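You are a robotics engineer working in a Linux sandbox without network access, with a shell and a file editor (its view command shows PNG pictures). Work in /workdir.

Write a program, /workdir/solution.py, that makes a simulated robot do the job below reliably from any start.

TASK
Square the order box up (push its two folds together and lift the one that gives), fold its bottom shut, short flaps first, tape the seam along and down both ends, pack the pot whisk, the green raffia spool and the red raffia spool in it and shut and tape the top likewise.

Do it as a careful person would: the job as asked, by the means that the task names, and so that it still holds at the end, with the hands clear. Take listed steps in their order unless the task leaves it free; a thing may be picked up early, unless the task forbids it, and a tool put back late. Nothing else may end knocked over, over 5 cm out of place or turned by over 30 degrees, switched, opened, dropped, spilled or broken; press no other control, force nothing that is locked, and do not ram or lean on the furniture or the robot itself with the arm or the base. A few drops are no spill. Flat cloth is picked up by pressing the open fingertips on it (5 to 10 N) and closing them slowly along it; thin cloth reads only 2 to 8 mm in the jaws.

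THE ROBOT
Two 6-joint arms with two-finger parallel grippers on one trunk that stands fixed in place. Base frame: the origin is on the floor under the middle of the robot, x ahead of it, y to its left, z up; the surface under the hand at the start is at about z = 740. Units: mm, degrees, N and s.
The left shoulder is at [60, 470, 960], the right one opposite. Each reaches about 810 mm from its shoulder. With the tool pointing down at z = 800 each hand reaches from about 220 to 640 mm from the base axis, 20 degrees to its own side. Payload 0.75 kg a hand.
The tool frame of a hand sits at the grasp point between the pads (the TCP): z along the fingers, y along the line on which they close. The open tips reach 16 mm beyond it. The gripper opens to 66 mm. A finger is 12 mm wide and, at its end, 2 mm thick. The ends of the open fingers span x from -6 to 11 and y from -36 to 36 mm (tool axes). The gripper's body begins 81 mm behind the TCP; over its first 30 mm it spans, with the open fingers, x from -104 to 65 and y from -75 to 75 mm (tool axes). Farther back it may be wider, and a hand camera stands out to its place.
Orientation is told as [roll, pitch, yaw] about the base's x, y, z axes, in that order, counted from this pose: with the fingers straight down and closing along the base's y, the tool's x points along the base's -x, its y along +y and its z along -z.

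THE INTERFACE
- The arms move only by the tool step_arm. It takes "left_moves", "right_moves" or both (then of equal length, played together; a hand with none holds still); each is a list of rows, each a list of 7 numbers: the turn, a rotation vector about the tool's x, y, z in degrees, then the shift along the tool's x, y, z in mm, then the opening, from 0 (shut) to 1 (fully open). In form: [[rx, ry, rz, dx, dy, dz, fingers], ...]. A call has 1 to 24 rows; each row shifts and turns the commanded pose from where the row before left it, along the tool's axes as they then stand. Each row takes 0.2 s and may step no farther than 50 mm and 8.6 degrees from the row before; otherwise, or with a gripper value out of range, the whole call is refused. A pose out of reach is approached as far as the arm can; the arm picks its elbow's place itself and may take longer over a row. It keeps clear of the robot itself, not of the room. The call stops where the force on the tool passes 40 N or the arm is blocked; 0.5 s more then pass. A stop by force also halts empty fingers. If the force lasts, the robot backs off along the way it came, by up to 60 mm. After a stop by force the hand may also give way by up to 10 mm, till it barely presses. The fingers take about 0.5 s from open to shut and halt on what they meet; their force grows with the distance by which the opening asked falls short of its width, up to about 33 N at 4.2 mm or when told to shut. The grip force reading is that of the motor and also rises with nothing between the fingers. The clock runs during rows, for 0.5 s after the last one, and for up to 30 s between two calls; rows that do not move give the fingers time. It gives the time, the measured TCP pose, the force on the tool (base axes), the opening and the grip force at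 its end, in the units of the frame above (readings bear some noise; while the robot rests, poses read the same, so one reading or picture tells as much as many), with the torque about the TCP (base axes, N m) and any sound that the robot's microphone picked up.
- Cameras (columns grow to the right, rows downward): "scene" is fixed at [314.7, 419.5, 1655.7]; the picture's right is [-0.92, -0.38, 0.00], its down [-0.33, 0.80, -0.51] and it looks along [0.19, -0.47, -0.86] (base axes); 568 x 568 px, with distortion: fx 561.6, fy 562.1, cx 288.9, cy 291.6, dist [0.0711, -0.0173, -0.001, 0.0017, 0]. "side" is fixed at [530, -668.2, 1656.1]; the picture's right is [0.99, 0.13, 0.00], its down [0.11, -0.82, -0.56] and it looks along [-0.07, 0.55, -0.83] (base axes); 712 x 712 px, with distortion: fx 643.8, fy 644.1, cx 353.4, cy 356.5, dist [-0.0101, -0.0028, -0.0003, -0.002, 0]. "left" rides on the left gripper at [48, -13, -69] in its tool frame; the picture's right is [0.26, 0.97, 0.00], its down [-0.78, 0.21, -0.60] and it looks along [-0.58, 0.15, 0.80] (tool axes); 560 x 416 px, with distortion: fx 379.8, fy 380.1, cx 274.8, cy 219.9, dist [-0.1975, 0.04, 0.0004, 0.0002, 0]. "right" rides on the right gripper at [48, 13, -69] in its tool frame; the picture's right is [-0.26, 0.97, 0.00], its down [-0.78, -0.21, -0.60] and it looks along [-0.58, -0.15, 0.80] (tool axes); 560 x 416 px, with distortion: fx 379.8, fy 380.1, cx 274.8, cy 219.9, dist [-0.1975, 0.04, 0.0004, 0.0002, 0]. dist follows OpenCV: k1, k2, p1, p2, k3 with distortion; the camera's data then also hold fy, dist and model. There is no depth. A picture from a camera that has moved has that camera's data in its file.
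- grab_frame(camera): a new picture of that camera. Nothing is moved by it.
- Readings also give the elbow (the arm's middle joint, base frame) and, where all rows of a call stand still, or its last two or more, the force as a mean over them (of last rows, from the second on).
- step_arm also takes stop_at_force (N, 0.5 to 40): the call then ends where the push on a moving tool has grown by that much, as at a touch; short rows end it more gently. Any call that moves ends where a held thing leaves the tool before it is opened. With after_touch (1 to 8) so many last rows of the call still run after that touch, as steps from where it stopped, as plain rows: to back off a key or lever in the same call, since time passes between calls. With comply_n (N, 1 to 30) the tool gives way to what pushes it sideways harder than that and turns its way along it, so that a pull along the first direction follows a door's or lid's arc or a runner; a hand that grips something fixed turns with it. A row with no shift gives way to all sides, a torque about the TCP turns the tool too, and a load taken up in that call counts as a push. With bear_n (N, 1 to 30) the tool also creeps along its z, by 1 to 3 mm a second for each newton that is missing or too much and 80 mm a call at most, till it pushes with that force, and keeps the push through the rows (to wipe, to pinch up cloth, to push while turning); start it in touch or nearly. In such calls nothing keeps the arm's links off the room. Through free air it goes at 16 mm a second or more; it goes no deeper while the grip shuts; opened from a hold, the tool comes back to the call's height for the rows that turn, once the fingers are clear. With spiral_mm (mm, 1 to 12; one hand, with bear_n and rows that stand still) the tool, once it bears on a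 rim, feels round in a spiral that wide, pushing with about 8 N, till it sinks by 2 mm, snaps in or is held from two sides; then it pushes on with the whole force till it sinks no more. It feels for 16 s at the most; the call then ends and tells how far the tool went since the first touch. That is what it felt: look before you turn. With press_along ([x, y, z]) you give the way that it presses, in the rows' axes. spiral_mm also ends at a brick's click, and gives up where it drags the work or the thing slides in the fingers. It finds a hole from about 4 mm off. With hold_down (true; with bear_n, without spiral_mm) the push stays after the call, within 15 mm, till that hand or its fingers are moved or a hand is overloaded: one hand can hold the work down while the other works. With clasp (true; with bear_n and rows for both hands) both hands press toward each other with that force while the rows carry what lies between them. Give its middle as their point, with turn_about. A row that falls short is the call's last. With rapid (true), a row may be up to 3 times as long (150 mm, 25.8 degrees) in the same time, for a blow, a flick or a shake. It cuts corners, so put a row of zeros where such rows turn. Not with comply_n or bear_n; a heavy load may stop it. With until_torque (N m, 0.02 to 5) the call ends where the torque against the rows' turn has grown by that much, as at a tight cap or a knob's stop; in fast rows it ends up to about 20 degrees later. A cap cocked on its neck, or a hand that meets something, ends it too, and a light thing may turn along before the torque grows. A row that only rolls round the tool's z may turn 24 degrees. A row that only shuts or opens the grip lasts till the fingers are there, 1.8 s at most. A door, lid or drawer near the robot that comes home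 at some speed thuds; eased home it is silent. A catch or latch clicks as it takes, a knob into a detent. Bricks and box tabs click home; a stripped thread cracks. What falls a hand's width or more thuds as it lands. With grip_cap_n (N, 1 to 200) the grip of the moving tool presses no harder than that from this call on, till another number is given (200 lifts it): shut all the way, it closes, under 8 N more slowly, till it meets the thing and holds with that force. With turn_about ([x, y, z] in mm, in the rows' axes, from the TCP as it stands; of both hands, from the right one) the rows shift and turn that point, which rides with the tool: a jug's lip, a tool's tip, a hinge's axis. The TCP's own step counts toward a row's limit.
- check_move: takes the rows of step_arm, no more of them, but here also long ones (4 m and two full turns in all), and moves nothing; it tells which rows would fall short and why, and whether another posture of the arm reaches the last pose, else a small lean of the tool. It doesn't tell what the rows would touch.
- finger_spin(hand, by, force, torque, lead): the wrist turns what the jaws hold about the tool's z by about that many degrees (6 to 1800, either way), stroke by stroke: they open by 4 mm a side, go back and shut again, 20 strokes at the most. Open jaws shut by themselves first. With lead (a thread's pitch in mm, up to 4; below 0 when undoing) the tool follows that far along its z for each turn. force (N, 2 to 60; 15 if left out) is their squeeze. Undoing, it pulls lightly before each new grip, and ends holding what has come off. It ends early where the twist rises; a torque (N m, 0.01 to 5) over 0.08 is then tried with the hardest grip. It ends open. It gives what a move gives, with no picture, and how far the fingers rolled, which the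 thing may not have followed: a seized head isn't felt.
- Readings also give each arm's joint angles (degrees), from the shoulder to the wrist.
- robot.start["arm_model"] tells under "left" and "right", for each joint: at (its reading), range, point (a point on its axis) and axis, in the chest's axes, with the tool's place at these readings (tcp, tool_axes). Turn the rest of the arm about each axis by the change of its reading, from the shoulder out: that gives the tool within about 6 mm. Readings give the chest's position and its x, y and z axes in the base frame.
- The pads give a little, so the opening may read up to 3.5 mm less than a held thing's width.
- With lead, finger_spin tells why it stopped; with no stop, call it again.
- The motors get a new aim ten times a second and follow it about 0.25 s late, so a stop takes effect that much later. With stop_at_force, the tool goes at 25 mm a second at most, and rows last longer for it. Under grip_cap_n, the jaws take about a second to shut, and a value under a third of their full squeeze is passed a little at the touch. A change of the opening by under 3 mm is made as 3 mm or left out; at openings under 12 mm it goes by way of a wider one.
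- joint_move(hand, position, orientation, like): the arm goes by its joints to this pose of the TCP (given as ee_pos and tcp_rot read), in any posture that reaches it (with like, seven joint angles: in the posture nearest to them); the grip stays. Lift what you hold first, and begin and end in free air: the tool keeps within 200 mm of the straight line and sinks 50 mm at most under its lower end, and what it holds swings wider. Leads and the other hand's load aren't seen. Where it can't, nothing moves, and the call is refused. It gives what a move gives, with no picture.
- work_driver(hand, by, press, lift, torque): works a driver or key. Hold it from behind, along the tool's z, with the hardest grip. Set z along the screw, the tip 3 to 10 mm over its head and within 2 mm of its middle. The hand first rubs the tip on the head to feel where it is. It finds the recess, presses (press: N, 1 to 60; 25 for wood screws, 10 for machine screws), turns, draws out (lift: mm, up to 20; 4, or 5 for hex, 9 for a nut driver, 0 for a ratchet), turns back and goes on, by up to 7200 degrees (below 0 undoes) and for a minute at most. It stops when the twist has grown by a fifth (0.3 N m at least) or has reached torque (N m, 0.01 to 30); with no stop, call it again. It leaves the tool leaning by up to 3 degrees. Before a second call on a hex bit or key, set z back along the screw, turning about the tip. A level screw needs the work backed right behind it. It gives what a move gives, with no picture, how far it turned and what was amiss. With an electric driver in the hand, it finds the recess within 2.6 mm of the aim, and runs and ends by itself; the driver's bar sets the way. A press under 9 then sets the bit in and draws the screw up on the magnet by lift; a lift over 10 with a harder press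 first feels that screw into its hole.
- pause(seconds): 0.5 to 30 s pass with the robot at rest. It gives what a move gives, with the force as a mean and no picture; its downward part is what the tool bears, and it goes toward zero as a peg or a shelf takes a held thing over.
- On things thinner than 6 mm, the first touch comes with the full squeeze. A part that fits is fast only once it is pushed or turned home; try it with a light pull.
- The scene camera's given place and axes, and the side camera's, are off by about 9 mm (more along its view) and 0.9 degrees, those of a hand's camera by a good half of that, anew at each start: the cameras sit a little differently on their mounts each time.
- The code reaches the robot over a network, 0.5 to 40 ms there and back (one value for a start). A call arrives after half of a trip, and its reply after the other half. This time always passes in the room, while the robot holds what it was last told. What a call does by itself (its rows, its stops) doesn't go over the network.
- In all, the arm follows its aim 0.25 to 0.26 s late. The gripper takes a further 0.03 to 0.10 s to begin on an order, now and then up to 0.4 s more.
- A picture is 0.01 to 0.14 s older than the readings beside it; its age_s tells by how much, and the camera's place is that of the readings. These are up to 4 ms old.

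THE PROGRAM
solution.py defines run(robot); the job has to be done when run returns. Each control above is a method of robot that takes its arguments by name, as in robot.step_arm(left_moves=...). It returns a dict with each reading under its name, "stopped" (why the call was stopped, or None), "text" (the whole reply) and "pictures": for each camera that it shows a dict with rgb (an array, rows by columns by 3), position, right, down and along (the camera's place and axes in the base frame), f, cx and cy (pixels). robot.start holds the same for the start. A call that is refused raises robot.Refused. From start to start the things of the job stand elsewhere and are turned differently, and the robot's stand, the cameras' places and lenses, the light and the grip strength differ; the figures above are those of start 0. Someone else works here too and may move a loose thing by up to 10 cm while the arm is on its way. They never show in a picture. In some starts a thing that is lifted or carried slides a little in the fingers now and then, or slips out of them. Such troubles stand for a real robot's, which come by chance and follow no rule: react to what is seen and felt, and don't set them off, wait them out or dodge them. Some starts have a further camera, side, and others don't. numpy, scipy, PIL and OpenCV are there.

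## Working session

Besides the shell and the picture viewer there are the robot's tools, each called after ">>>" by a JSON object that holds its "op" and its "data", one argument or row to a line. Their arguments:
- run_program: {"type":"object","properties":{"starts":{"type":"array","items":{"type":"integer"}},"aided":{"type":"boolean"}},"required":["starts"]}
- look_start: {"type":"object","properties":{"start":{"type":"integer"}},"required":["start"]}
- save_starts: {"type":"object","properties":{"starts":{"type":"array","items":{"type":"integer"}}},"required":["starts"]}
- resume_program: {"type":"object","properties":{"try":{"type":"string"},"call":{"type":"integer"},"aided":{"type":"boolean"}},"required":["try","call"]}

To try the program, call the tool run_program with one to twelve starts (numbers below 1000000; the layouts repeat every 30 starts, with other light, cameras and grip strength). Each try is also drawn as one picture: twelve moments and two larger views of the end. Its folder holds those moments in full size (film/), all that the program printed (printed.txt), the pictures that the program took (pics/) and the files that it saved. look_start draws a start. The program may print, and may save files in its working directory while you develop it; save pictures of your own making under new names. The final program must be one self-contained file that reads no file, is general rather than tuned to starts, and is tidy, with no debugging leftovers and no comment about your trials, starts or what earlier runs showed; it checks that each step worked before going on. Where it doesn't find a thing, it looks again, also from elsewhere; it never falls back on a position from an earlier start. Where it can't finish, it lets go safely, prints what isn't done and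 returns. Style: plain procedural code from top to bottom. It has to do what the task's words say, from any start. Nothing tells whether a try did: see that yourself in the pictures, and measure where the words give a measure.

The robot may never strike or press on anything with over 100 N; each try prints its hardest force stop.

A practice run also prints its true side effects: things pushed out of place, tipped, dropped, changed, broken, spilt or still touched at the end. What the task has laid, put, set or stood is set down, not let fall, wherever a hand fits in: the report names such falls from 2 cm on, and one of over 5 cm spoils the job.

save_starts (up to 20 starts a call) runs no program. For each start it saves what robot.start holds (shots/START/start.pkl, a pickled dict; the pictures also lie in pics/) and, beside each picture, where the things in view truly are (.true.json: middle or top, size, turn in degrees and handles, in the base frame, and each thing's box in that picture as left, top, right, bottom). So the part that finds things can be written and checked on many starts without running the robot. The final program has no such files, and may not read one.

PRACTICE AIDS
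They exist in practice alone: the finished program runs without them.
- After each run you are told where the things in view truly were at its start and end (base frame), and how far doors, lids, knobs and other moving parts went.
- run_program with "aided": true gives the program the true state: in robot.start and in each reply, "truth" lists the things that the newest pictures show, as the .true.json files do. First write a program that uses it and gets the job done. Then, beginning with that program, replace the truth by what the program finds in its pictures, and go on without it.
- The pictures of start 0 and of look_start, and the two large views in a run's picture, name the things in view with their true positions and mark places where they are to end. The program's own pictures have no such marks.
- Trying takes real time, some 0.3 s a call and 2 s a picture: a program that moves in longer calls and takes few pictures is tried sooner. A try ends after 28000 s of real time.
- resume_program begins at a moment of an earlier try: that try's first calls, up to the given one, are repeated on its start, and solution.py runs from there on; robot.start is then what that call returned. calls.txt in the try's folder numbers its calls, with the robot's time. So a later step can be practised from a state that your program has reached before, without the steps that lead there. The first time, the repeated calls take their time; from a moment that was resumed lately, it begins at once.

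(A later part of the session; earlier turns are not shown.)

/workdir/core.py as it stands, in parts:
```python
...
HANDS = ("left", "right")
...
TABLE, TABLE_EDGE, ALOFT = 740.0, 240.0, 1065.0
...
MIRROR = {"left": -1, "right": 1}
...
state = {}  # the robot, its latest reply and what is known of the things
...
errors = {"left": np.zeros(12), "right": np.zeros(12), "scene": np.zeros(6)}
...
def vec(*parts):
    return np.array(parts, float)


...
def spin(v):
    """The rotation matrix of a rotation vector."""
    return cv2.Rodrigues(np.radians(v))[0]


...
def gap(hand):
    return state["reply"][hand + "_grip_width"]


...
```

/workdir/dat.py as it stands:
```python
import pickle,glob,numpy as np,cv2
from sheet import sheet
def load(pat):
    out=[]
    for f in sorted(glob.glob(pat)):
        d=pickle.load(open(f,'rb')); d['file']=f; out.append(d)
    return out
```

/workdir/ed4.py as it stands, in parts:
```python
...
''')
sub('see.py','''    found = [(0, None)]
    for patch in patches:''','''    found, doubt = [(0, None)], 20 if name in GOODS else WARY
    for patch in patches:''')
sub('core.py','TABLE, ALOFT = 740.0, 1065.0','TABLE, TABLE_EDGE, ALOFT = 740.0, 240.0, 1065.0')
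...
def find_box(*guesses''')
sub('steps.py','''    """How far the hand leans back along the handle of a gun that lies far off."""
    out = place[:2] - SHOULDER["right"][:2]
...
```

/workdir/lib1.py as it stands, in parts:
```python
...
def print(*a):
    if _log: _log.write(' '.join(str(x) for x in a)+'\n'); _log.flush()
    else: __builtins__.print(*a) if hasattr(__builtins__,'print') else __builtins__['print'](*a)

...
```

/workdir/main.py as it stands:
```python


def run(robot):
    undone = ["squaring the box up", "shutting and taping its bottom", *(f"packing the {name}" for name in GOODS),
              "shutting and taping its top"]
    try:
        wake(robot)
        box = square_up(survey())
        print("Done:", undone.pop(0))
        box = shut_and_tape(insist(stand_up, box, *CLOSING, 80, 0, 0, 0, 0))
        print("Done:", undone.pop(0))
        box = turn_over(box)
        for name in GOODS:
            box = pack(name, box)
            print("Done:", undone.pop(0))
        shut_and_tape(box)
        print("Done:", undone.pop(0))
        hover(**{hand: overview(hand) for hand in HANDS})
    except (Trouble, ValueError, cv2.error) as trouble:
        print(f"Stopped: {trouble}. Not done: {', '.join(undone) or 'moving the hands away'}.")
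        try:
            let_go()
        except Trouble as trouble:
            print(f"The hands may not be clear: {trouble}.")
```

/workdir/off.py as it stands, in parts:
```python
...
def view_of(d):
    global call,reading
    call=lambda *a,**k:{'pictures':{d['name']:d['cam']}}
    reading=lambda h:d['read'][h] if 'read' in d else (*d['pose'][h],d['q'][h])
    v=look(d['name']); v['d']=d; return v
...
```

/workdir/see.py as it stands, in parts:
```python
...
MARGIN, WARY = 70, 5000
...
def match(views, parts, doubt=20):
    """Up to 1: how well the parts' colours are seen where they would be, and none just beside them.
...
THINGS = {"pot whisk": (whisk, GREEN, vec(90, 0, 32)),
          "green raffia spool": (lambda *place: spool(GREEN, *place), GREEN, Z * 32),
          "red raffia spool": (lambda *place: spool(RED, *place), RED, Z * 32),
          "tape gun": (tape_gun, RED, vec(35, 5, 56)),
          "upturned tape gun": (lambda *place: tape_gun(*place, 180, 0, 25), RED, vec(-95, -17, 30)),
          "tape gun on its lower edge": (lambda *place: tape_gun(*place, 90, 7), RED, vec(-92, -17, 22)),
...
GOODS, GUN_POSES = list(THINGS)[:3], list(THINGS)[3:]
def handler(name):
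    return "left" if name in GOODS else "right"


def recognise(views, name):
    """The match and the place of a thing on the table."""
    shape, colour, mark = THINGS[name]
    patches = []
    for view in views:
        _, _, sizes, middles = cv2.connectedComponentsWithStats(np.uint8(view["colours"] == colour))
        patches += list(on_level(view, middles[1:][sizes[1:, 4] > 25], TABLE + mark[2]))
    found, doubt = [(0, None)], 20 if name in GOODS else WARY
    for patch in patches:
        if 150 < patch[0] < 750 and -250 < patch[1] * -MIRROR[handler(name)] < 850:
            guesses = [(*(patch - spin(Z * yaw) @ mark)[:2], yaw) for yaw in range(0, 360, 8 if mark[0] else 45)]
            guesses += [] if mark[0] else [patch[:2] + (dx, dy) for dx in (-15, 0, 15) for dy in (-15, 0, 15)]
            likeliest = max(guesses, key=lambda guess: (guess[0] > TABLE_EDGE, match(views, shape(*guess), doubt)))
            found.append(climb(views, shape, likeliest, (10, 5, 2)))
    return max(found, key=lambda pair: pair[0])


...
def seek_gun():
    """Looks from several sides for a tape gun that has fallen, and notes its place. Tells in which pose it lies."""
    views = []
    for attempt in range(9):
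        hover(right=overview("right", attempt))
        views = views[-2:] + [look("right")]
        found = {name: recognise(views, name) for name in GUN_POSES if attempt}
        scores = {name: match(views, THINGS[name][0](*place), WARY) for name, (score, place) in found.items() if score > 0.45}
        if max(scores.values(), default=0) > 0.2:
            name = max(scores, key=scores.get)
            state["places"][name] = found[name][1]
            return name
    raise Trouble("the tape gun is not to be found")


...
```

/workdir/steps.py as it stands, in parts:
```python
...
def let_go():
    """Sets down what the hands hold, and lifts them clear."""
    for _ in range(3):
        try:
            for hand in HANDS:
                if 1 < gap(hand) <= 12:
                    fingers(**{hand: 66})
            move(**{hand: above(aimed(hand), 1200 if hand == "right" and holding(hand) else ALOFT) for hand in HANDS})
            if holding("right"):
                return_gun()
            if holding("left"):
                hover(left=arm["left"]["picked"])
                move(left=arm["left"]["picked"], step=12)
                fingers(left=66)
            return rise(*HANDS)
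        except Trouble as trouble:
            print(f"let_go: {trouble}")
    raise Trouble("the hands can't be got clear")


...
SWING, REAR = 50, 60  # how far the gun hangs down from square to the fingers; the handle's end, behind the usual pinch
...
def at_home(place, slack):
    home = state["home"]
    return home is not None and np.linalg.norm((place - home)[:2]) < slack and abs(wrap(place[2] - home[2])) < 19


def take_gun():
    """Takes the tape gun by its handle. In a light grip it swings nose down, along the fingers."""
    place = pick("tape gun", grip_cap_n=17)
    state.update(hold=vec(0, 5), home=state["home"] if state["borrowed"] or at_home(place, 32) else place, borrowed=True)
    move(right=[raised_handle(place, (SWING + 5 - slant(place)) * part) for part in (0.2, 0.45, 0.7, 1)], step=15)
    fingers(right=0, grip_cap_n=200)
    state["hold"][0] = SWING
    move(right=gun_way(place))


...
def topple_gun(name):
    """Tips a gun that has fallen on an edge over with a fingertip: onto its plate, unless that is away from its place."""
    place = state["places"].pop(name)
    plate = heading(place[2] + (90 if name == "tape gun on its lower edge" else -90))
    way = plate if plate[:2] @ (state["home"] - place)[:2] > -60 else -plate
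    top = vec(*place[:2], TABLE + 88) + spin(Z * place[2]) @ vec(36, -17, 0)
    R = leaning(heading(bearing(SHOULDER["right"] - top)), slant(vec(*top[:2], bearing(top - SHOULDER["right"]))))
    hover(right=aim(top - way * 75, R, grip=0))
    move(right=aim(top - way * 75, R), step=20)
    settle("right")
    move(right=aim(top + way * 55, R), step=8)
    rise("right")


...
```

>>> {"op": "run_program", "data": {
  "starts": [1,5,28,6,17,26,19],
  "aided": true
}}

```text
start 1: the program ran to its end; ended at 379 s after 171 calls; force stops 0; side effects: order gun on the floor; picture: runs/116_start1/film.png
truly, at the start (base frame, mm): order box middle [440.0, 24.0, 742.0], turned -73.0 degrees; pot whisk middle [502.0, 256.0, 764.0], turned -90.0 degrees; order box inside top [388.0, 9.0, 818.0], turned -73.0 degrees; green raffia spool middle [316.0, 254.0, 768.0], turned 142.0 degrees; red raffia spool middle [427.0, 340.0, 768.0], turned 110.0 degrees; order box front bottom flap middle [345.0, -4.0, 742.0], turned to 0.0 degrees (shut 90.0, open 0.0); order box left bottom flap middle [331.0, 57.0, 748.0], turned to 0.0 degrees (shut 90.0, open 0.0); order box back bottom flap middle [388.0, -148.0, 751.0], turned to 0.0 degrees (shut 90.0, open 0.0); order box left wall middle [422.0, 84.0, 748.0], turned to 2.0 degrees (shut 90.0, open 0.0); order box right bottom flap middle [410.0, -207.0, 744.0], turned to -0.0 degrees (shut 90.0, open 0.0); order box back wall middle [483.0, -119.0, 751.0], turned to 178.0 degrees (shut 90.0, open 0.0); order box left top flap middle [513.0, 112.0, 748.0], turned to 0.0 degrees (shut 90.0, open 0.0); order box right wall middle [501.0, -179.0, 744.0], turned to 2.0 degrees (shut 90.0, open 0.0);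 order box front top flap middle [534.0, 53.0, 742.0], turned to 0.0 degrees (shut 90.0, open 0.0); order box back top flap middle [578.0, -91.0, 751.0], turned to 0.0 degrees (shut 90.0, open 0.0)
truly, at the end (base frame, mm): order box middle [440.0, 24.0, 742.0], turned -73.0 degrees; pot whisk middle [502.0, 256.0, 764.0], turned -90.0 degrees; order box inside top [388.0, 9.0, 818.0], turned -73.0 degrees; green raffia spool middle [316.0, 254.0, 768.0], turned 142.0 degrees; red raffia spool middle [427.0, 340.0, 768.0], turned 110.0 degrees; order box left wall middle [422.0, 84.0, 748.0], turned to 2.0 degrees (shut 90.0, open 0.0); order box left bottom flap middle [331.0, 57.0, 748.0], turned to 0.0 degrees (shut 90.0, open 0.0); order box left top flap middle [513.0, 112.0, 748.0], turned to 0.0 degrees (shut 90.0, open 0.0); order box front bottom flap middle [345.0, -4.0, 742.0], turned to 0.0 degrees (shut 90.0, open 0.0); order box front top flap middle [534.0, 53.0, 742.0], turned to 0.0 degrees (shut 90.0, open 0.0); order box back wall middle [483.0, -119.0, 751.0], turned to 178.0 degrees (shut 90.0, open 0.0); order box back bottom flap middle [388.0, -148.0, 751.0], turned to 0.0 degrees (shut 90.0, open 0.0); order box back top flap middle [578.0, -91.0, 751.0], turned to 0.0 degrees (shut 90.0, open 0.0); order box right wall middle [501.0, -179.0, 744.0], turned to 2.0 degrees (shut 90.0, open 0.0); order box right bottom flap middle [410.0, -207.0, 744.0], turned to -0.0 degrees (shut 90.0, open 0.0); order box right top flap middle [592.0, -152.0, 744.0], turned to -0.0 degrees (shut 90.0, open 0.0)
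truly, parts that move: order box front bottom flap turns from 90 (shut) to 0 (open) degrees: 0 at the start, 0 to 0 on the way, 0 at the end; order box left bottom flap turns from 90 (shut) to 0 (open) degrees: 0 at the start, 0 to 0 on the way, 0 at the end; order box back bottom flap turns from 90 (shut) to 0 (open) degrees: 0 at the start, 0 to 0 on the way, 0 at the end; order box left wall turns from 90 (shut) to 0 (open) degrees: 2 at the start, 2 to 2 on the way, 2 at the end; order box right bottom flap turns from 90 (shut) to 0 (open) degrees: -0 at the start, -0 to -0 on the way, -0 at the end; order box back wall turns from 90 (shut) to 0 (open) degrees: 178 at the start, 178 to 178 on the way, 178 at the end; order box left top flap turns from 90 (shut) to 0 (open) degrees: 0 at the start, 0 to 0 on the way, 0 at the end; order box right wall turns from 90 (shut) to 0 (open) degrees: 2 at the start, 2 to 2 on the way, 2 at the end

start 5: the program ran to its end; ended at 439 s after 214 calls; force stops 0; side effects: none; picture: runs/116_start5/film.png
truly, at the start (base frame, mm): order box middle [548.0, -264.0, 742.0], turned -86.0 degrees; pot whisk middle [374.0, 50.0, 764.0], turned 25.0 degrees; order box inside top [493.0, -267.0, 818.0], turned -86.0 degrees; green raffia spool middle [505.0, 148.0, 768.0], turned -73.0 degrees; red raffia spool middle [501.0, 16.0, 768.0], turned 127.0 degrees; order box front bottom flap middle [449.0, -270.0, 742.0], turned to 0.0 degrees (shut 90.0, open 0.0); order box left bottom flap middle [449.0, -208.0, 748.0], turned to 0.0 degrees (shut 90.0, open 0.0); order box back bottom flap middle [459.0, -420.0, 751.0], turned to 0.0 degrees (shut 90.0, open 0.0); order box left wall middle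 [543.0, -201.0, 748.0], turned to 2.0 degrees (shut 90.0, open 0.0); order box back wall middle [558.0, -413.0, 751.0], turned to 178.0 degrees (shut 90.0, open 0.0); order box right bottom flap middle [467.0, -482.0, 744.0], turned to -0.0 degrees (shut 90.0, open 0.0); order box front top flap middle [646.0, -257.0, 742.0], turned to 0.0 degrees (shut 90.0, open 0.0); order box left top flap middle [638.0, -195.0, 748.0], turned to 0.0 degrees (shut 90.0, open 0.0); order box back top flap middle [656.0, -407.0, 751.0], turned to 0.0 degrees (shut 90.0, open 0.0); red tape gun middle [532.0, -633.0, 769.0], turned 34.0 degrees
truly, at the end (base frame, mm): order box middle [552.0, -217.0, 742.0], turned -102.0 degrees; pot whisk middle [374.0, 50.0, 764.0], turned 25.0 degrees; order box inside top [498.0, -205.0, 818.0], turned -102.0 degrees; green raffia spool middle [505.0, 148.0, 768.0], turned -73.0 degrees; red raffia spool middle [501.0, 16.0, 768.0], turned 127.0 degrees; red tape gun middle [529.0, -636.0, 769.0], turned 34.0 degrees; order box right top flap middle [599.0, -445.0, 744.0], turned to 0.0 degrees (shut 90.0, open 0.0); order box right wall middle [506.0, -424.0, 744.0], turned to 2.0 degrees (shut 90.0, open 0.0); order box back top flap middle [616.0, -384.0, 751.0], turned to 0.4 degrees (shut 90.0, open 0.0); order box back wall middle [519.0, -363.0, 751.0], turned to 178.0 degrees (shut 90.0, open 0.0); order box right bottom flap middle [413.0, -404.0, 745.0], turned to 0.2 degrees (shut 90.0, open 0.0); order box back bottom flap middle [423.0, -342.0, 751.0], turned to 0.1 degrees (shut 90.0, open 0.0); order box front top flap middle [648.0, -238.0, 742.0], turned to 0.6 degrees (shut 90.0, open 0.0)
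truly, parts that move: order box front bottom flap turns from 90 (shut) to 0 (open) degrees: 0 at the start, 0 to 0.2 on the way, 0.2 at the end; order box left bottom flap turns from 90 (shut) to 0 (open) degrees: 0 at the start, 0 to 0.2 on the way, 0.2 at the end; order box back bottom flap turns from 90 (shut) to 0 (open) degrees: 0 at the start, 0 to 0.1 on the way, 0.1 at the end; order box left wall turns from 90 (shut) to 0 (open) degrees: 2 at the start, 2 to 2 on the way, 2 at the end; order box back wall turns from 90 (shut) to 0 (open) degrees: 178 at the start, 178 to 178 on the way, 178 at the end; order box right bottom flap turns from 90 (shut) to 0 (open) degrees: -0 at the start, -0 to 0.3 on the way, 0.2 at the end; order box front top flap turns from 90 (shut) to 0 (open) degrees: 0 at the start, 0 to 0.6 on the way, 0.6 at the end; order box left top flap turns from 90 (shut) to 0 (open) degrees: 0 at the start, -0.2 to 0 on the way, -0.2 at the end

start 28: the program ran to its end; ended at 531 s after 240 calls; force stops 0; side effects: none; picture: runs/116_start28/film.png
truly, at the start (base frame, mm): order box middle [474.0, -47.0, 742.0], turned -76.0 degrees; pot whisk middle [501.0, 158.0, 764.0], turned 84.0 degrees; order box inside top [421.0, -60.0, 818.0], turned -76.0 degrees; green raffia spool middle [309.0, 250.0, 768.0], turned 160.0 degrees; red raffia spool middle [457.0, 297.0, 768.0], turned -27.0 degrees; order box left bottom flap middle [367.0, -9.0, 748.0], turned to 0.0 degrees (shut 90.0, open 0.0); order box front bottom flap middle [378.0, -70.0, 742.0], turned to 0.0 degrees (shut 90.0, open 0.0); order box left wall middle [459.0, 14.0, 748.0], turned to 2.0 degrees (shut 90.0, open 0.0); order box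 back bottom flap middle [413.0, -216.0, 751.0], turned to 0.0 degrees (shut 90.0, open 0.0); order box left top flap middle [552.0, 36.0, 748.0], turned to 0.0 degrees (shut 90.0, open 0.0); order box back wall middle [509.0, -193.0, 751.0], turned to 178.0 degrees (shut 90.0, open 0.0); order box front top flap middle [570.0, -24.0, 742.0], turned to 0.0 degrees (shut 90.0, open 0.0); leaflet middle [786.0, 242.0, 873.0], turned -91.0 degrees
truly, at the end (base frame, mm): order box middle [474.0, -47.0, 742.0], turned -76.0 degrees; pot whisk middle [501.0, 158.0, 764.0], turned 84.0 degrees; order box inside top [421.0, -60.0, 818.0], turned -76.0 degrees; green raffia spool middle [309.0, 250.0, 768.0], turned 160.0 degrees; red raffia spool middle [457.0, 297.0, 768.0], turned -27.0 degrees; red tape gun middle [470.0, -436.0, 769.0], turned -10.0 degrees; order box right wall middle [524.0, -254.0, 744.0], turned to 2.0 degrees (shut 90.0, open 0.0); order box right bottom flap middle [432.0, -276.0, 744.0], turned to -0.0 degrees (shut 90.0, open 0.0); order box right top flap middle [616.0, -231.0, 744.0], turned to -0.0 degrees (shut 90.0, open 0.0); order box back wall middle [509.0, -193.0, 751.0], turned to 178.0 degrees (shut 90.0, open 0.0); order box back bottom flap middle [413.0, -216.0, 751.0], turned to 0.0 degrees (shut 90.0, open 0.0); order box back top flap middle [605.0, -170.0, 751.0], turned to 0.0 degrees (shut 90.0, open 0.0); order box left bottom flap middle [367.0, -9.0, 748.0], turned to 0.0 degrees (shut 90.0, open 0.0)
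truly, parts that move: order box left bottom flap turns from 90 (shut) to 0 (open) degrees: 0 at the start, 0 to 0 on the way, 0 at the end; order box front bottom flap turns from 90 (shut) to 0 (open) degrees: 0 at the start, 0 to 0 on the way, 0 at the end; order box left wall turns from 90 (shut) to 0 (open) degrees: 2 at the start, 2 to 2 on the way, 2 at the end; order box back bottom flap turns from 90 (shut) to 0 (open) degrees: 0 at the start, 0 to 0 on the way, 0 at the end; order box left top flap turns from 90 (shut) to 0 (open) degrees: 0 at the start, 0 to 0 on the way, 0 at the end; order box back wall turns from 90 (shut) to 0 (open) degrees: 178 at the start, 178 to 178 on the way, 178 at the end; order box front top flap turns from 90 (shut) to 0 (open) degrees: 0 at the start, 0 to 0 on the way, 0 at the end; order box right bottom flap turns from 90 (shut) to 0 (open) degrees: -0 at the start, -0 to -0 on the way, -0 at the end

start 6: the program ran to its end; ended at 472 s after 219 calls; force stops 0; side effects: none; picture: runs/116_start6/film.png
truly, at the start (base frame, mm): order box middle [425.0, -85.0, 742.0], turned -90.0 degrees; pot whisk middle [478.0, 112.0, 764.0], turned -99.0 degrees; order box inside top [370.0, -85.0, 818.0], turned -90.0 degrees; green raffia spool middle [341.0, 249.0, 768.0], turned -45.0 degrees; red raffia spool middle [601.0, 241.0, 768.0], turned -105.0 degrees; order box left bottom flap middle [330.0, -22.0, 748.0], turned to 0.0 degrees (shut 90.0, open 0.0); order box front bottom flap middle [326.0, -85.0, 742.0], turned to 0.0 degrees (shut 90.0, open 0.0); order box left wall middle [425.0, -22.0, 748.0], turned to 2.0 degrees (shut 90.0, open 0.0); order box back bottom flap middle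 [326.0, -235.0, 751.0], turned to 0.0 degrees (shut 90.0, open 0.0); order box back wall middle [425.0, -235.0, 751.0], turned to 178.0 degrees (shut 90.0, open 0.0); order box right bottom flap middle [330.0, -298.0, 744.0], turned to -0.0 degrees (shut 90.0, open 0.0); order box left top flap middle [520.0, -22.0, 748.0], turned to 0.0 degrees (shut 90.0, open 0.0); order box front top flap middle [524.0, -85.0, 742.0], turned to 0.0 degrees (shut 90.0, open 0.0); order box right wall middle [425.0, -298.0, 744.0], turned to 2.0 degrees (shut 90.0, open 0.0); order box back top flap middle [524.0, -235.0, 751.0], turned to 0.0 degrees (shut 90.0, open 0.0)
truly, at the end (base frame, mm): order box middle [423.0, -61.0, 742.0], turned -90.0 degrees; pot whisk middle [478.0, 112.0, 764.0], turned -99.0 degrees; order box inside top [368.0, -61.0, 818.0], turned -90.0 degrees; green raffia spool middle [341.0, 249.0, 768.0], turned -45.0 degrees; red raffia spool middle [601.0, 241.0, 768.0], turned -105.0 degrees; order box left bottom flap middle [328.0, 1.0, 748.0], turned to 0.0 degrees (shut 90.0, open 0.0); order box left wall middle [423.0, 1.0, 748.0], turned to 2.0 degrees (shut 90.0, open 0.0)
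truly, parts that move: order box left bottom flap turns from 90 (shut) to 0 (open) degrees: 0 at the start, 0 to 0 on the way, 0 at the end; order box front bottom flap turns from 90 (shut) to 0 (open) degrees: 0 at the start, 0 to 0.1 on the way, 0.1 at the end; order box left wall turns from 90 (shut) to 0 (open) degrees: 2 at the start, 2 to 2 on the way, 2 at the end; order box back bottom flap turns from 90 (shut) to 0 (open) degrees: 0 at the start, 0 to 0.5 on the way, 0.5 at the end; order box back wall turns from 90 (shut) to 0 (open) degrees: 178 at the start, 178 to 178 on the way, 178 at the end; order box right bottom flap turns from 90 (shut) to 0 (open) degrees: -0 at the start, -0.1 to -0 on the way, -0.1 at the end; order box left top flap turns from 90 (shut) to 0 (open) degrees: 0 at the start, 0 to 0 on the way, 0 at the end; order box front top flap turns from 90 (shut) to 0 (open) degrees: 0 at the start, 0 to 0.1 on the way, 0.1 at the end

start 17: the program ran to its end; ended at 371 s after 182 calls; force stops 0; side effects: order gun on the floor; picture: runs/116_start17/film.png
truly, at the start (base frame, mm): order box middle [425.0, -85.0, 742.0], turned -90.0 degrees; pot whisk middle [477.0, 95.0, 764.0], turned -90.0 degrees; order box inside top [370.0, -85.0, 818.0], turned -90.0 degrees; green raffia spool middle [321.0, 227.0, 768.0], turned -20.0 degrees; red raffia spool middle [437.0, 285.0, 768.0], turned 179.0 degrees; order box front bottom flap middle [326.0, -85.0, 742.0], turned to 0.0 degrees (shut 90.0, open 0.0); order box left bottom flap middle [330.0, -22.0, 748.0], turned to 0.0 degrees (shut 90.0, open 0.0); order box back bottom flap middle [326.0, -235.0, 751.0], turned to 0.0 degrees (shut 90.0,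 open 0.0); order box left wall middle [425.0, -22.0, 748.0], turned to 2.0 degrees (shut 90.0, open 0.0); order box back wall middle [425.0, -235.0, 751.0], turned to 178.0 degrees (shut 90.0, open 0.0); order box right bottom flap middle [330.0, -298.0, 744.0], turned to -0.0 degrees (shut 90.0, open 0.0); order box front top flap middle [524.0, -85.0, 742.0], turned to 0.0 degrees (shut 90.0, open 0.0); order box right wall middle [425.0, -298.0, 744.0], turned to 2.0 degrees (shut 90.0, open 0.0); order box left top flap middle [520.0, -22.0, 748.0], turned to 0.0 degrees (shut 90.0, open 0.0); order box back top flap middle [524.0, -235.0, 751.0], turned to 0.0 degrees (shut 90.0, open 0.0); order box right top flap middle [520.0, -298.0, 744.0], turned to -0.0 degrees (shut 90.0, open 0.0)
truly, at the end (base frame, mm): order box middle [425.0, -85.0, 742.0], turned -90.0 degrees; pot whisk middle [477.0, 95.0, 764.0], turned -90.0 degrees; order box inside top [370.0, -85.0, 818.0], turned -90.0 degrees; green raffia spool middle [321.0, 227.0, 768.0], turned -20.0 degrees; red raffia spool middle [437.0, 285.0, 768.0], turned 179.0 degrees; order box left bottom flap middle [330.0, -22.0, 748.0], turned to 0.0 degrees (shut 90.0, open 0.0)
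truly, parts that move: order box front bottom flap turns from 90 (shut) to 0 (open) degrees: 0 at the start, 0 to 0 on the way, 0 at the end; order box left bottom flap turns from 90 (shut) to 0 (open) degrees: 0 at the start, 0 to 0 on the way, 0 at the end; order box back bottom flap turns from 90 (shut) to 0 (open) degrees: 0 at the start, 0 to 0 on the way, 0 at the end; order box left wall turns from 90 (shut) to 0 (open) degrees: 2 at the start, 2 to 2 on the way, 2 at the end; order box back wall turns from 90 (shut) to 0 (open) degrees: 178 at the start, 178 to 178 on the way, 178 at the end; order box right bottom flap turns from 90 (shut) to 0 (open) degrees: -0 at the start, -0 to -0 on the way, -0 at the end; order box front top flap turns from 90 (shut) to 0 (open) degrees: 0 at the start, 0 to 0 on the way, 0 at the end; order box right wall turns from 90 (shut) to 0 (open) degrees: 2 at the start, 2 to 2 on the way, 2 at the end

start 26: the program ran to its end; ended at 323 s after 144 calls; force stops 12, the hardest at 49 N; side effects: order gun is still touched; picture: runs/116_start26/film.png
truly, at the start (base frame, mm): order box middle [357.0, -87.0, 742.0], turned -72.0 degrees; pot whisk middle [386.0, 128.0, 764.0], turned -78.0 degrees; order box inside top [305.0, -105.0, 818.0], turned -72.0 degrees; green raffia spool middle [344.0, 257.0, 768.0], turned -116.0 degrees; red raffia spool middle [489.0, 235.0, 768.0], turned -165.0 degrees; order box left wall middle [337.0, -28.0, 748.0], turned to 2.0 degrees (shut 90.0, open 0.0); order box left bottom flap middle [247.0, -58.0, 748.0], turned to 0.0 degrees (shut 90.0, open 0.0); order box front bottom flap middle [263.0, -118.0, 742.0], turned to 0.0 degrees (shut 90.0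, open 0.0); order box left top flap middle [428.0, 2.0, 748.0], turned to 0.0 degrees (shut 90.0, open 0.0); order box front top flap middle [451.0, -56.0, 742.0], turned to 0.0 degrees (shut 90.0, open 0.0); order box back wall middle [404.0, -230.0, 751.0], turned to 178.0 degrees (shut 90.0, open 0.0); order box back bottom flap middle [310.0, -261.0, 751.0], turned to 0.0 degrees (shut 90.0, open 0.0); order box back top flap middle [498.0, -199.0, 751.0], turned to 0.0 degrees (shut 90.0, open 0.0); order box right wall middle [424.0, -289.0, 744.0], turned to 2.0 degrees (shut 90.0, open 0.0); order box right bottom flap middle [334.0, -319.0, 744.0], turned to -0.0 degrees (shut 90.0, open 0.0); order box right top flap middle [514.0, -259.0, 744.0], turned to -0.0 degrees (shut 90.0, open 0.0)
truly, at the end (base frame, mm): order box middle [357.0, -87.0, 742.0], turned -72.0 degrees; pot whisk middle [386.0, 128.0, 764.0], turned -78.0 degrees; order box inside top [305.0, -105.0, 818.0], turned -72.0 degrees; green raffia spool middle [344.0, 257.0, 768.0], turned -116.0 degrees; red raffia spool middle [489.0, 235.0, 768.0], turned -165.0 degrees; red tape gun middle [600.0, -431.0, 769.0], turned 22.0 degrees; order box right top flap middle [514.0, -259.0, 744.0], turned to -0.0 degrees (shut 90.0, open 0.0); order box right wall middle [424.0, -289.0, 744.0], turned to 2.0 degrees (shut 90.0, open 0.0); order box right bottom flap middle [334.0, -319.0, 744.0], turned to -0.0 degrees (shut 90.0, open 0.0); order box back top flap middle [498.0, -199.0, 751.0], turned to 0.0 degrees (shut 90.0, open 0.0); order box back wall middle [404.0, -230.0, 751.0], turned to 178.0 degrees (shut 90.0, open 0.0); order box back bottom flap middle [310.0, -261.0, 751.0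], turned to 0.0 degrees (shut 90.0, open 0.0); order box front top flap middle [451.0, -56.0, 742.0], turned to 0.0 degrees (shut 90.0, open 0.0)
truly, parts that move: order box left wall turns from 90 (shut) to 0 (open) degrees: 2 at the start, 2 to 2 on the way, 2 at the end; order box left bottom flap turns from 90 (shut) to 0 (open) degrees: 0 at the start, 0 to 0 on the way, 0 at the end; order box front bottom flap turns from 90 (shut) to 0 (open) degrees: 0 at the start, 0 to 0 on the way, 0 at the end; order box left top flap turns from 90 (shut) to 0 (open) degrees: 0 at the start, 0 to 0 on the way, 0 at the end; order box front top flap turns from 90 (shut) to 0 (open) degrees: 0 at the start, 0 to 0 on the way, 0 at the end; order box back wall turns from 90 (shut) to 0 (open) degrees: 178 at the start, 178 to 178 on the way, 178 at the end; order box back bottom flap turns from 90 (shut) to 0 (open) degrees: 0 at the start, 0 to 0 on the way, 0 at the end; order box back top flap turns from 90 (shut) to 0 (open) degrees: 0 at the start, 0 to 0 on the way, 0 at the end

start 19: the program ran to its end; ended at 228 s after 112 calls; force stops 0; side effects: order gun on the floor; picture: runs/116_start19/film.png
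truly, at the start (base frame, mm): order box middle [383.0, -88.0, 742.0], turned -78.0 degrees; pot whisk middle [457.0, 151.0, 764.0], turned -98.0 degrees; order box inside top [329.0, -99.0, 818.0], turned -78.0 degrees; green raffia spool middle [409.0, 374.0, 768.0], turned -174.0 degrees; red raffia spool middle [501.0, 277.0, 768.0], turned 117.0 degrees; order box front bottom flap middle [286.0, -109.0, 742.0], turned to 0.0 degrees (shut 90.0, open 0.0); order box left bottom flap middle [277.0, -47.0, 748.0], turned to 0.0 degrees (shut 90.0, open 0.0); order box left wall middle [370.0, -27.0, 748.0], turned to 2.0 degrees (shut 90.0, open 0.0); order box back wall middle [414.0, -235.0, 751.0], turned to 178.0 degrees (shut 90.0, open 0.0); order box back bottom flap middle [317.0, -255.0, 751.0], turned to 0.0 degrees (shut 90.0, open 0.0); order box front top flap middle [479.0, -68.0, 742.0], turned to 0.0 degrees (shut 90.0, open 0.0); order box left top flap middle [463.0, -7.0, 748.0], turned to 0.0 degrees (shut 90.0, open 0.0); order box back top flap middle [510.0, -214.0, 751.0], turned to 0.0 degrees (shut 90.0, open 0.0); order box right bottom flap middle [334.0, -316.0, 744.0], turned to -0.0 degrees (shut 90.0, open 0.0); order box right wall middle [427.0, -296.0, 744.0], turned to 2.0 degrees (shut 90.0, open 0.0); order box right top flap middle [520.0, -276.0, 744.0], turned to -0.0 degrees (shut 90.0, open 0.0)
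truly, at the end (base frame, mm): order box middle [383.0, -88.0, 742.0], turned -78.0 degrees; pot whisk middle [457.0, 151.0, 764.0], turned -98.0 degrees; order box inside top [329.0, -99.0, 818.0], turned -78.0 degrees; green raffia spool middle [409.0, 374.0, 768.0], turned -174.0 degrees; red raffia spool middle [501.0, 277.0, 768.0], turned 117.0 degrees
truly, parts that move: order box front bottom flap turns from 90 (shut) to 0 (open) degrees: 0 at the start, 0 to 0 on the way, 0 at the end; order box left bottom flap turns from 90 (shut) to 0 (open) degrees: 0 at the start, 0 to 0 on the way, 0 at the end; order box left wall turns from 90 (shut) to 0 (open) degrees: 2 at the start, 2 to 2 on the way, 2 at the end; order box back wall turns from 90 (shut) to 0 (open) degrees: 178 at the start, 178 to 178 on the way, 178 at the end; order box back bottom flap turns from 90 (shut) to 0 (open) degrees: 0 at the start, 0 to 0 on the way, 0 at the end; order box front top flap turns from 90 (shut) to 0 (open) degrees: 0 at the start, 0 to 0 on the way, 0 at the end; order box left top flap turns from 90 (shut) to 0 (open) degrees: 0 at the start, 0 to 0 on the way, 0 at the end; order box back top flap turns from 90 (shut) to 0 (open) degrees: 0 at the start, 0 to 0 on the way, 0 at the end
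```

```bash
cd /workdir; for s in 1 5 28 6 17 26 19; do echo "== $s"; grep -E "^##|Trouble:|left the tool|seek_gun|not to be|missed|Error:|stopped in|out of reach" runs/116_start$s/log.txt | cut -c1-120 | uniq | head -24; done
```

```text
== 1
## home 34 ([559.0, -411.0, 769.0], -14.0, 'tilt', 0, 'handle', [464.0, -405.0, 769.0])
## dropped 1 51
#63 seek_gun tape gun on its lower edge [395 112 240] ([589.0, -629.0, 794.0], -151.0, 132)
#80 seek_gun tape gun on its lower edge [396 112 241] ([589.0, -629.0, 794.0], -151.0, 132)
#98 seek_gun tape gun on its upper edge [364 68 247] ([589.0, -629.0, 794.0], -151.0, 132)
#115 seek_gun tape gun on its upper edge [365 69 248] ([589.0, -629.0, 794.0], -151.0, 132)
#132 seek_gun tape gun on its lower edge [395 111 241] ([589.0, -629.0, 794.0], -151.0, 132)
#149 seek_gun tape gun on its upper edge [366 70 247] ([589.0, -629.0, 794.0], -151.0, 132)
#166 seek_gun tape gun on its lower edge [396 115 240] ([589.0, -629.0, 794.0], -151.0, 132)
<run_path>.Trouble: the tape gun is not back in its place
== 5
## home 33 ([532.0, -633.0, 769.0], 34.0, 'tilt', 0, 'handle', [464.0, -700.0, 769.0])
## dropped 1 50
#54 seek_gun tape gun [593 -618 114] ([596.0, -614.0, 771.0], 113.0, 3)
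## back 75 ([533.0, -628.0, 769.0], 35.0, 0)
## dropped 3 93
#97 seek_gun tape gun [532 -673 47] ([537.0, -673.0, 769.0], 46.0, 0)
## back 120 ([526.0, -630.0, 769.0], 34.0, 0)
## dropped 1 136
#140 seek_gun upturned tape gun [571 -649 202] ([561.0, -613.0, 767.0], -160.0, 176)
## back 166 ([550.0, -621.0, 769.0], 35.0, 0)
## dropped 3 185
#189 seek_gun tape gun [560 -674 36] ([564.0, -675.0, 769.0], 35.0, 0)
## back 214 ([529.0, -636.0, 769.0], 34.0, 0)
== 28
## home 34 ([469.0, -427.0, 769.0], 0.0, 'tilt', 0, 'handle', [375.0, -445.0, 769.0])
## dropped 0 52
#56 seek_gun upturned tape gun [521 -655 144] ([552.0, -621.0, 767.0], 143.0, 175)
## back 99 ([469.0, -435.0, 769.0], -9.0, 0)
## dropped 2 117
#122 seek_gun tape gun [326 -497 344] ([334.0, -497.0, 769.0], -17.0, 0)
## back 144 ([471.0, -435.0, 769.0], -9.0, 0)
## dropped 0 160
#174 seek_gun tape gun on its upper edge [585 -659 38] ([621.0, -668.0, 781.0], 51.0, 90)
#185 seek_gun tape gun on its upper edge [525 -609 74] ([556.0, -606.0, 786.0], 77.0, 90)
#197 seek_gun upturned tape gun [381 -622 122] ([421.0, -602.0, 767.0], 125.0, 175)
## back 240 ([470.0, -436.0, 769.0], -10.0, 0)
== 6
## home 34 ([449.0, -501.0, 769.0], 10.0, 'tilt', 0, 'handle', [360.0, -534.0, 769.0])
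## dropped 2 53
#58 seek_gun upturned tape gun [382 -371 337] ([372.0, -395.0, 769.0], -21.0, 180)
## back 80 ([458.0, -496.0, 769.0], 12.0, 0)
## dropped 0 97
#101 seek_gun tape gun on its upper edge [592 -607 161] ([610.0, -585.0, 789.0], 162.0, 90)
#110 seek_gun tape gun on its upper edge [618 -539 144] ([639.0, -520.0, 789.0], 142.0, 90)
#118 seek_gun upturned tape gun [561 -659 182] ([570.0, -620.0, 767.0], -178.0, 176)
## back 141 ([474.0, -494.0, 769.0], 13.0, 0)
## dropped 2 158
#163 seek_gun tape gun [339 -562 4] ([346.0, -565.0, 769.0], 3.0, 0)
## back 185 ([445.0, -499.0, 769.0], 12.0, 0)
## dropped 0 201
    name = "tape gun" if "tape gun" in places and peer_at("tape gun") else seek_gun()
  File "solution.py", line 698, in seek_gun
    raise Trouble("the tape gun is not to be found")
<run_path>.Trouble: the tape gun is not to be found
== 17
## home 34 ([449.0, -501.0, 769.0], 10.0, 'tilt', 0, 'handle', [360.0, -534.0, 769.0])
## dropped 1 51
#55 seek_gun upturned tape gun [605 -743 209] ([576.0, -722.0, 767.0], -155.0, 176)
## back 103 ([447.0, -498.0, 769.0], 11.0, 0)
## dropped 3 120
#125 seek_gun tape gun [341 -554 338] ([330.0, -562.0, 769.0], -24.0, 0)
## back 148 ([448.0, -494.0, 769.0], 12.0, 0)
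## dropped 1 164
    name = "tape gun" if "tape gun" in places and peer_at("tape gun") else seek_gun()
  File "solution.py", line 698, in seek_gun
    raise Trouble("the tape gun is not to be found")
<run_path>.Trouble: the tape gun is not to be found
== 26
## home 34 ([570.0, -435.0, 769.0], 20.0, 'tilt', 0, 'handle', [488.0, -483.0, 769.0])
## dropped 2 53
#58 seek_gun tape gun [393 -557 42] ([399.0, -560.0, 769.0], 42.0, 0)
## back 82 ([569.0, -433.0, 769.0], 21.0, 0)
## dropped 0 99
#103 seek_gun tape gun [670 -653 100] ([682.0, -649.0, 769.0], 100.0, 0)
   #115 take_gun:1150 stopped in row 6 (right hand): the held thing left the tool; 
   #116 let_go:802 stopped in row 3 (right hand): the force on the tool passed its limit at 40 N ; 
   #117 let_go:802 stopped in row 4 (right hand): the force on the tool passed its limit at 40 N ; 
   #120 return_gun:1183 stopped in row 3 (right hand): the force on the tool passed its limit at 40 N ; 
   #126 return_gun:1184 stopped in row 7 (right hand): the force on the tool passed its limit at 40 N ; 
   #127 return_gun:1184 stopped in row 15 (right hand): the force on the tool passed its limit at 42 N ; 
   #128 return_gun:1184 stopped in row 24 (right hand): the force on the tool passed its limit at 40 N ; 
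   #134 return_gun:1184 stopped in row 5 (right hand): the force on the tool passed its limit at 48 N ; 
   #135 return_gun:1184 stopped in row 8 (right hand): the force on the tool passed its limit at 40 N ; 
   #136 return_gun:1184 stopped in row 13 (right hand): the force on the tool passed its limit at 40 N ; 
   #142 return_gun:1184 stopped in row 5 (right hand): the force on the tool passed its limit at 49 N ; 
   #143 return_gun:1184 stopped in row 7 (right hand): the force on the tool passed its limit at 42 N ; 
   #144 return_gun:1184 stopped in row 10 (right hand): the force on the tool passed its limit at 43 N ; 
<run_path>.Trouble: the hands can't be got clear
== 19
## home 34 ([424.0, -490.0, 769.0], 27.0, 'tilt', 0, 'handle', [348.0, -547.0, 769.0])
## dropped 3 52
#56 seek_gun tape gun [369 -603 344] ([371.0, -603.0, 769.0], -17.0, 0)
## back 79 ([419.0, -490.0, 769.0], 28.0, 0)
## dropped 1 94
    name = "tape gun" if "tape gun" in places and peer_at("tape gun") else seek_gun()
  File "solution.py", line 698, in seek_gun
    raise Trouble("the tape gun is not to be found")
<run_path>.Trouble: the tape gun is not to be found
```

```bash
cd /workdir; sed -n '/#103/,$p' runs/116_start26/log.txt | cut -c1-140 | head -12; sed -n '802p;1150p;1183,1184p' runs/116_start26/solution.py; ./P 4 300 116_26:f7,f8,f9,f10,f11 116_6:f10,f11 116_28:f8
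```

```text
#103 seek_gun tape gun [670 -653 100] ([682.0, -649.0, 769.0], 100.0, 0)
#113 reach_for tape  0.77 [674 -651 101] err [-9 -2]
   #115 take_gun:1150 stopped in row 6 (right hand): the held thing left the tool; 
take_gun: a held thing has slipped out of the fingers
   #116 let_go:802 stopped in row 3 (right hand): the force on the tool passed its limit at 40 N ; 
   #117 let_go:802 stopped in row 4 (right hand): the force on the tool passed its limit at 40 N ; 
   #120 return_gun:1183 stopped in row 3 (right hand): the force on the tool passed its limit at 40 N ; 
   #126 return_gun:1184 stopped in row 7 (right hand): the force on the tool passed its limit at 40 N ; 
   #127 return_gun:1184 stopped in row 15 (right hand): the force on the tool passed its limit at 42 N ; 
   #128 return_gun:1184 stopped in row 24 (right hand): the force on the tool passed its limit at 40 N ; 
let_go: an arm is blocked
   #134 return_gun:1184 stopped in row 5 (right hand): the force on the tool passed its limit at 48 N ; 
            move(**{hand: above(aimed(hand), 1200 if hand == "right" and holding(hand) else ALOFT) for hand in HANDS})
    move(right=[raised_handle(place, (SWING + 5 - slant(place)) * part) for part in (0.2, 0.45, 0.7, 1)], step=15)
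    move(right=gun_way(place)[::-1])
    move(right=raised_handle(place, dip - 4, 0, length), step=10)
```

View /workdir/v/a.png

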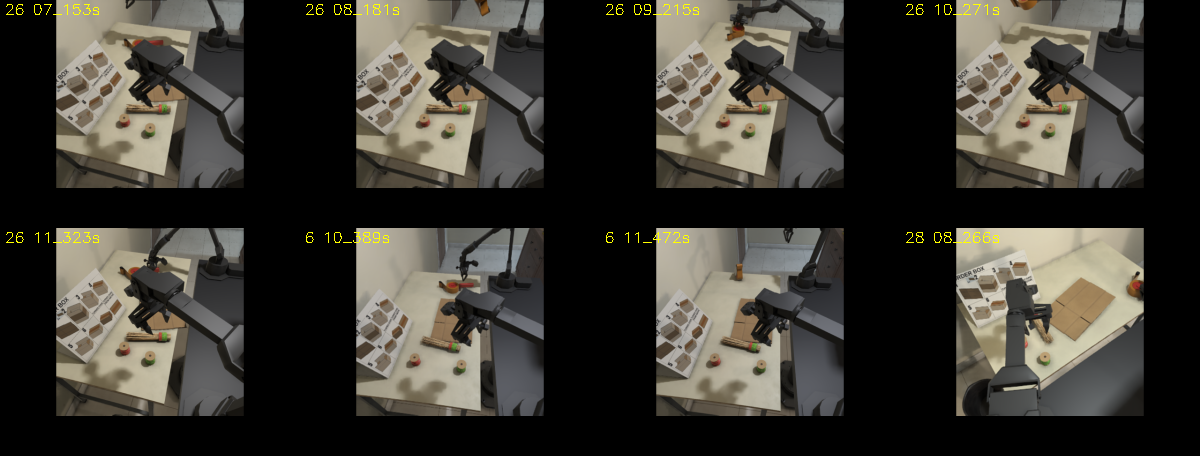

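```bash
cd /workdir; cat > ed5.py <<'EOF'
def sub(fn, a, b):
    s=open(fn).read(); assert s.count(a)==1,(fn,a,s.count(a)); open(fn,'w').write(s.replace(a,b))
sub('steps.py','''    state.update(hold=vec(0, 5), home=state["home"] if state["borrowed"] or at_home(place, 32) else place, borrowed=True)
''','''    state.update(hold=vec(SWING, 5), home=state["home"] if state["borrowed"] or at_home(place, 32) else place, borrowed=True)
''')
sub('steps.py','''    state["hold"][0] = SWING
''','')
sub('steps.py','''    """Sets down what the hands hold, and lifts them clear."""
    for _ in range(3):
        try:
            for hand in HANDS:
                if 1 < gap(hand) <= 12:
''','''    """Sets down what the hands hold, and lifts them clear. What keeps meeting something is released there."""
    for attempt in range(3):
        try:
            for hand in HANDS:
                if 1 < gap(hand) <= 12 or attempt == 2:
''')
sub('steps.py','''vec(*place[:2], TABLE + 88) + spin(Z * place[2]) @ vec(36, -17, 0)''','''vec(*place[:2], TABLE + 94) + spin(Z * place[2]) @ vec(28, -17, 0)''')
sub('see.py','''    found, doubt = [(0, None)], 20 if name in GOODS else WARY
''','''    found = [(0, None)]
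    doubt, right, left = (20, -250, 850) if name in GOODS else (WARY, -850, 0)
''')
sub('see.py','''-250 < patch[1] * -MIRROR[handler(name)] < 850''','''right < patch[1] < left''')
EOF
python3 ed5.py; cat > c43.py <<'EOF'
from off import *
import pickle,glob,re
def load(f):
    d=pickle.load(open(f,'rb')); state.update(d['state']); errors.update(d['errors']); return view_of(d)
for s,n in ((6,201),(1,51)):
    F={int(f.split('/')[-1][:3]):f for f in glob.glob(f'runs/116_start{s}/data/*right.pkl')}
    V=[load(F[k]) for k in sorted(F) if k>n][:9]; t=V[-1]['d']['truth']['red tape gun']; print(s,t['centre'],t['yaw'],t['tilt'],t['handles'])
    for a in range(1,len(V)):
        views=V[max(0,a-2):a+1]; R=[recognise(views,k) for k in GUN_POSES]
        print('  ',a,' '.join('%.2f/%.2f'%(r[0],0 if r[1] is None else match(views,THINGS[k][0](*r[1]),WARY)) for k,r in zip(GUN_POSES,R)))
EOF
python3 c43.py; ./mk see.py steps.py main.py
```

```text
6 [645.0, -690.0, 783.0] 112.0 90 [[678.0, -773.0, 749.0]]
   1 0.08/0.03 0.25/0.07 0.23/0.06 0.21/0.06
   2 0.09/0.04 0.23/0.08 0.19/0.07 0.43/0.17
   3 0.07/0.02 0.11/0.02 0.08/0.02 0.31/0.09
   4 0.17/0.06 0.11/0.03 0.11/0.03 0.29/0.08
   5 0.00/0.00 0.00/0.00 0.00/0.00 0.00/0.00
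   6 0.01/0.00 0.04/0.01 0.07/0.02 0.41/0.16
   7 0.02/0.01 0.00/0.00 0.00/0.00 0.33/0.15
   8 0.04/0.03 0.04/0.02 0.14/0.08 0.34/0.19
1 [589.0, -629.0, 794.0] -151.0 132 [[677.0, -593.0, 789.0]]
   1 0.00/0.00 0.00/0.00 0.00/0.00 0.00/0.00
   2 0.00/0.00 0.00/0.00 0.00/0.00 0.00/0.00
   3 0.00/0.00 0.00/0.00 0.00/0.00 0.00/0.00
   4 0.00/0.00 0.00/0.00 0.00/0.00 0.00/0.00
   5 0.00/0.00 0.00/0.00 0.00/0.00 0.00/0.00
   6 0.00/0.00 0.00/0.00 0.00/0.00 0.00/0.00
   7 0.00/0.00 0.00/0.00 0.00/0.00 0.00/0.00
   8 0.00/0.00 0.00/0.00 0.00/0.00 0.00/0.00
```

```bash
cd /workdir; cat > ed6.py <<'EOF'
def sub(fn, a, b):
    s=open(fn).read(); assert s.count(a)==1,(fn,a,s.count(a)); open(fn,'w').write(s.replace(a,b))
sub('see.py','''        scores = {name: match(views, THINGS[name][0](*place), WARY) for name, (score, place) in found.items() if score > 0.45}
        if max(scores.values(), default=0) > 0.2:
''','''        enough = 0.45 if attempt < 6 else 0.3
        scores = {name: match(views, THINGS[name][0](*place), WARY) for name, (score, place) in found.items() if score > enough}
        if max(scores.values(), default=0) > enough * 0.45:
''')
EOF
python3 ed6.py; ./mk see.py steps.py main.py && cp solution.py old/final_117.py; diff <(cat old/final_114.py) solution.py | grep -c '^>'; grep -nE "pickle|open\(|truth|TR\b" solution.py
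```

```text
69
```

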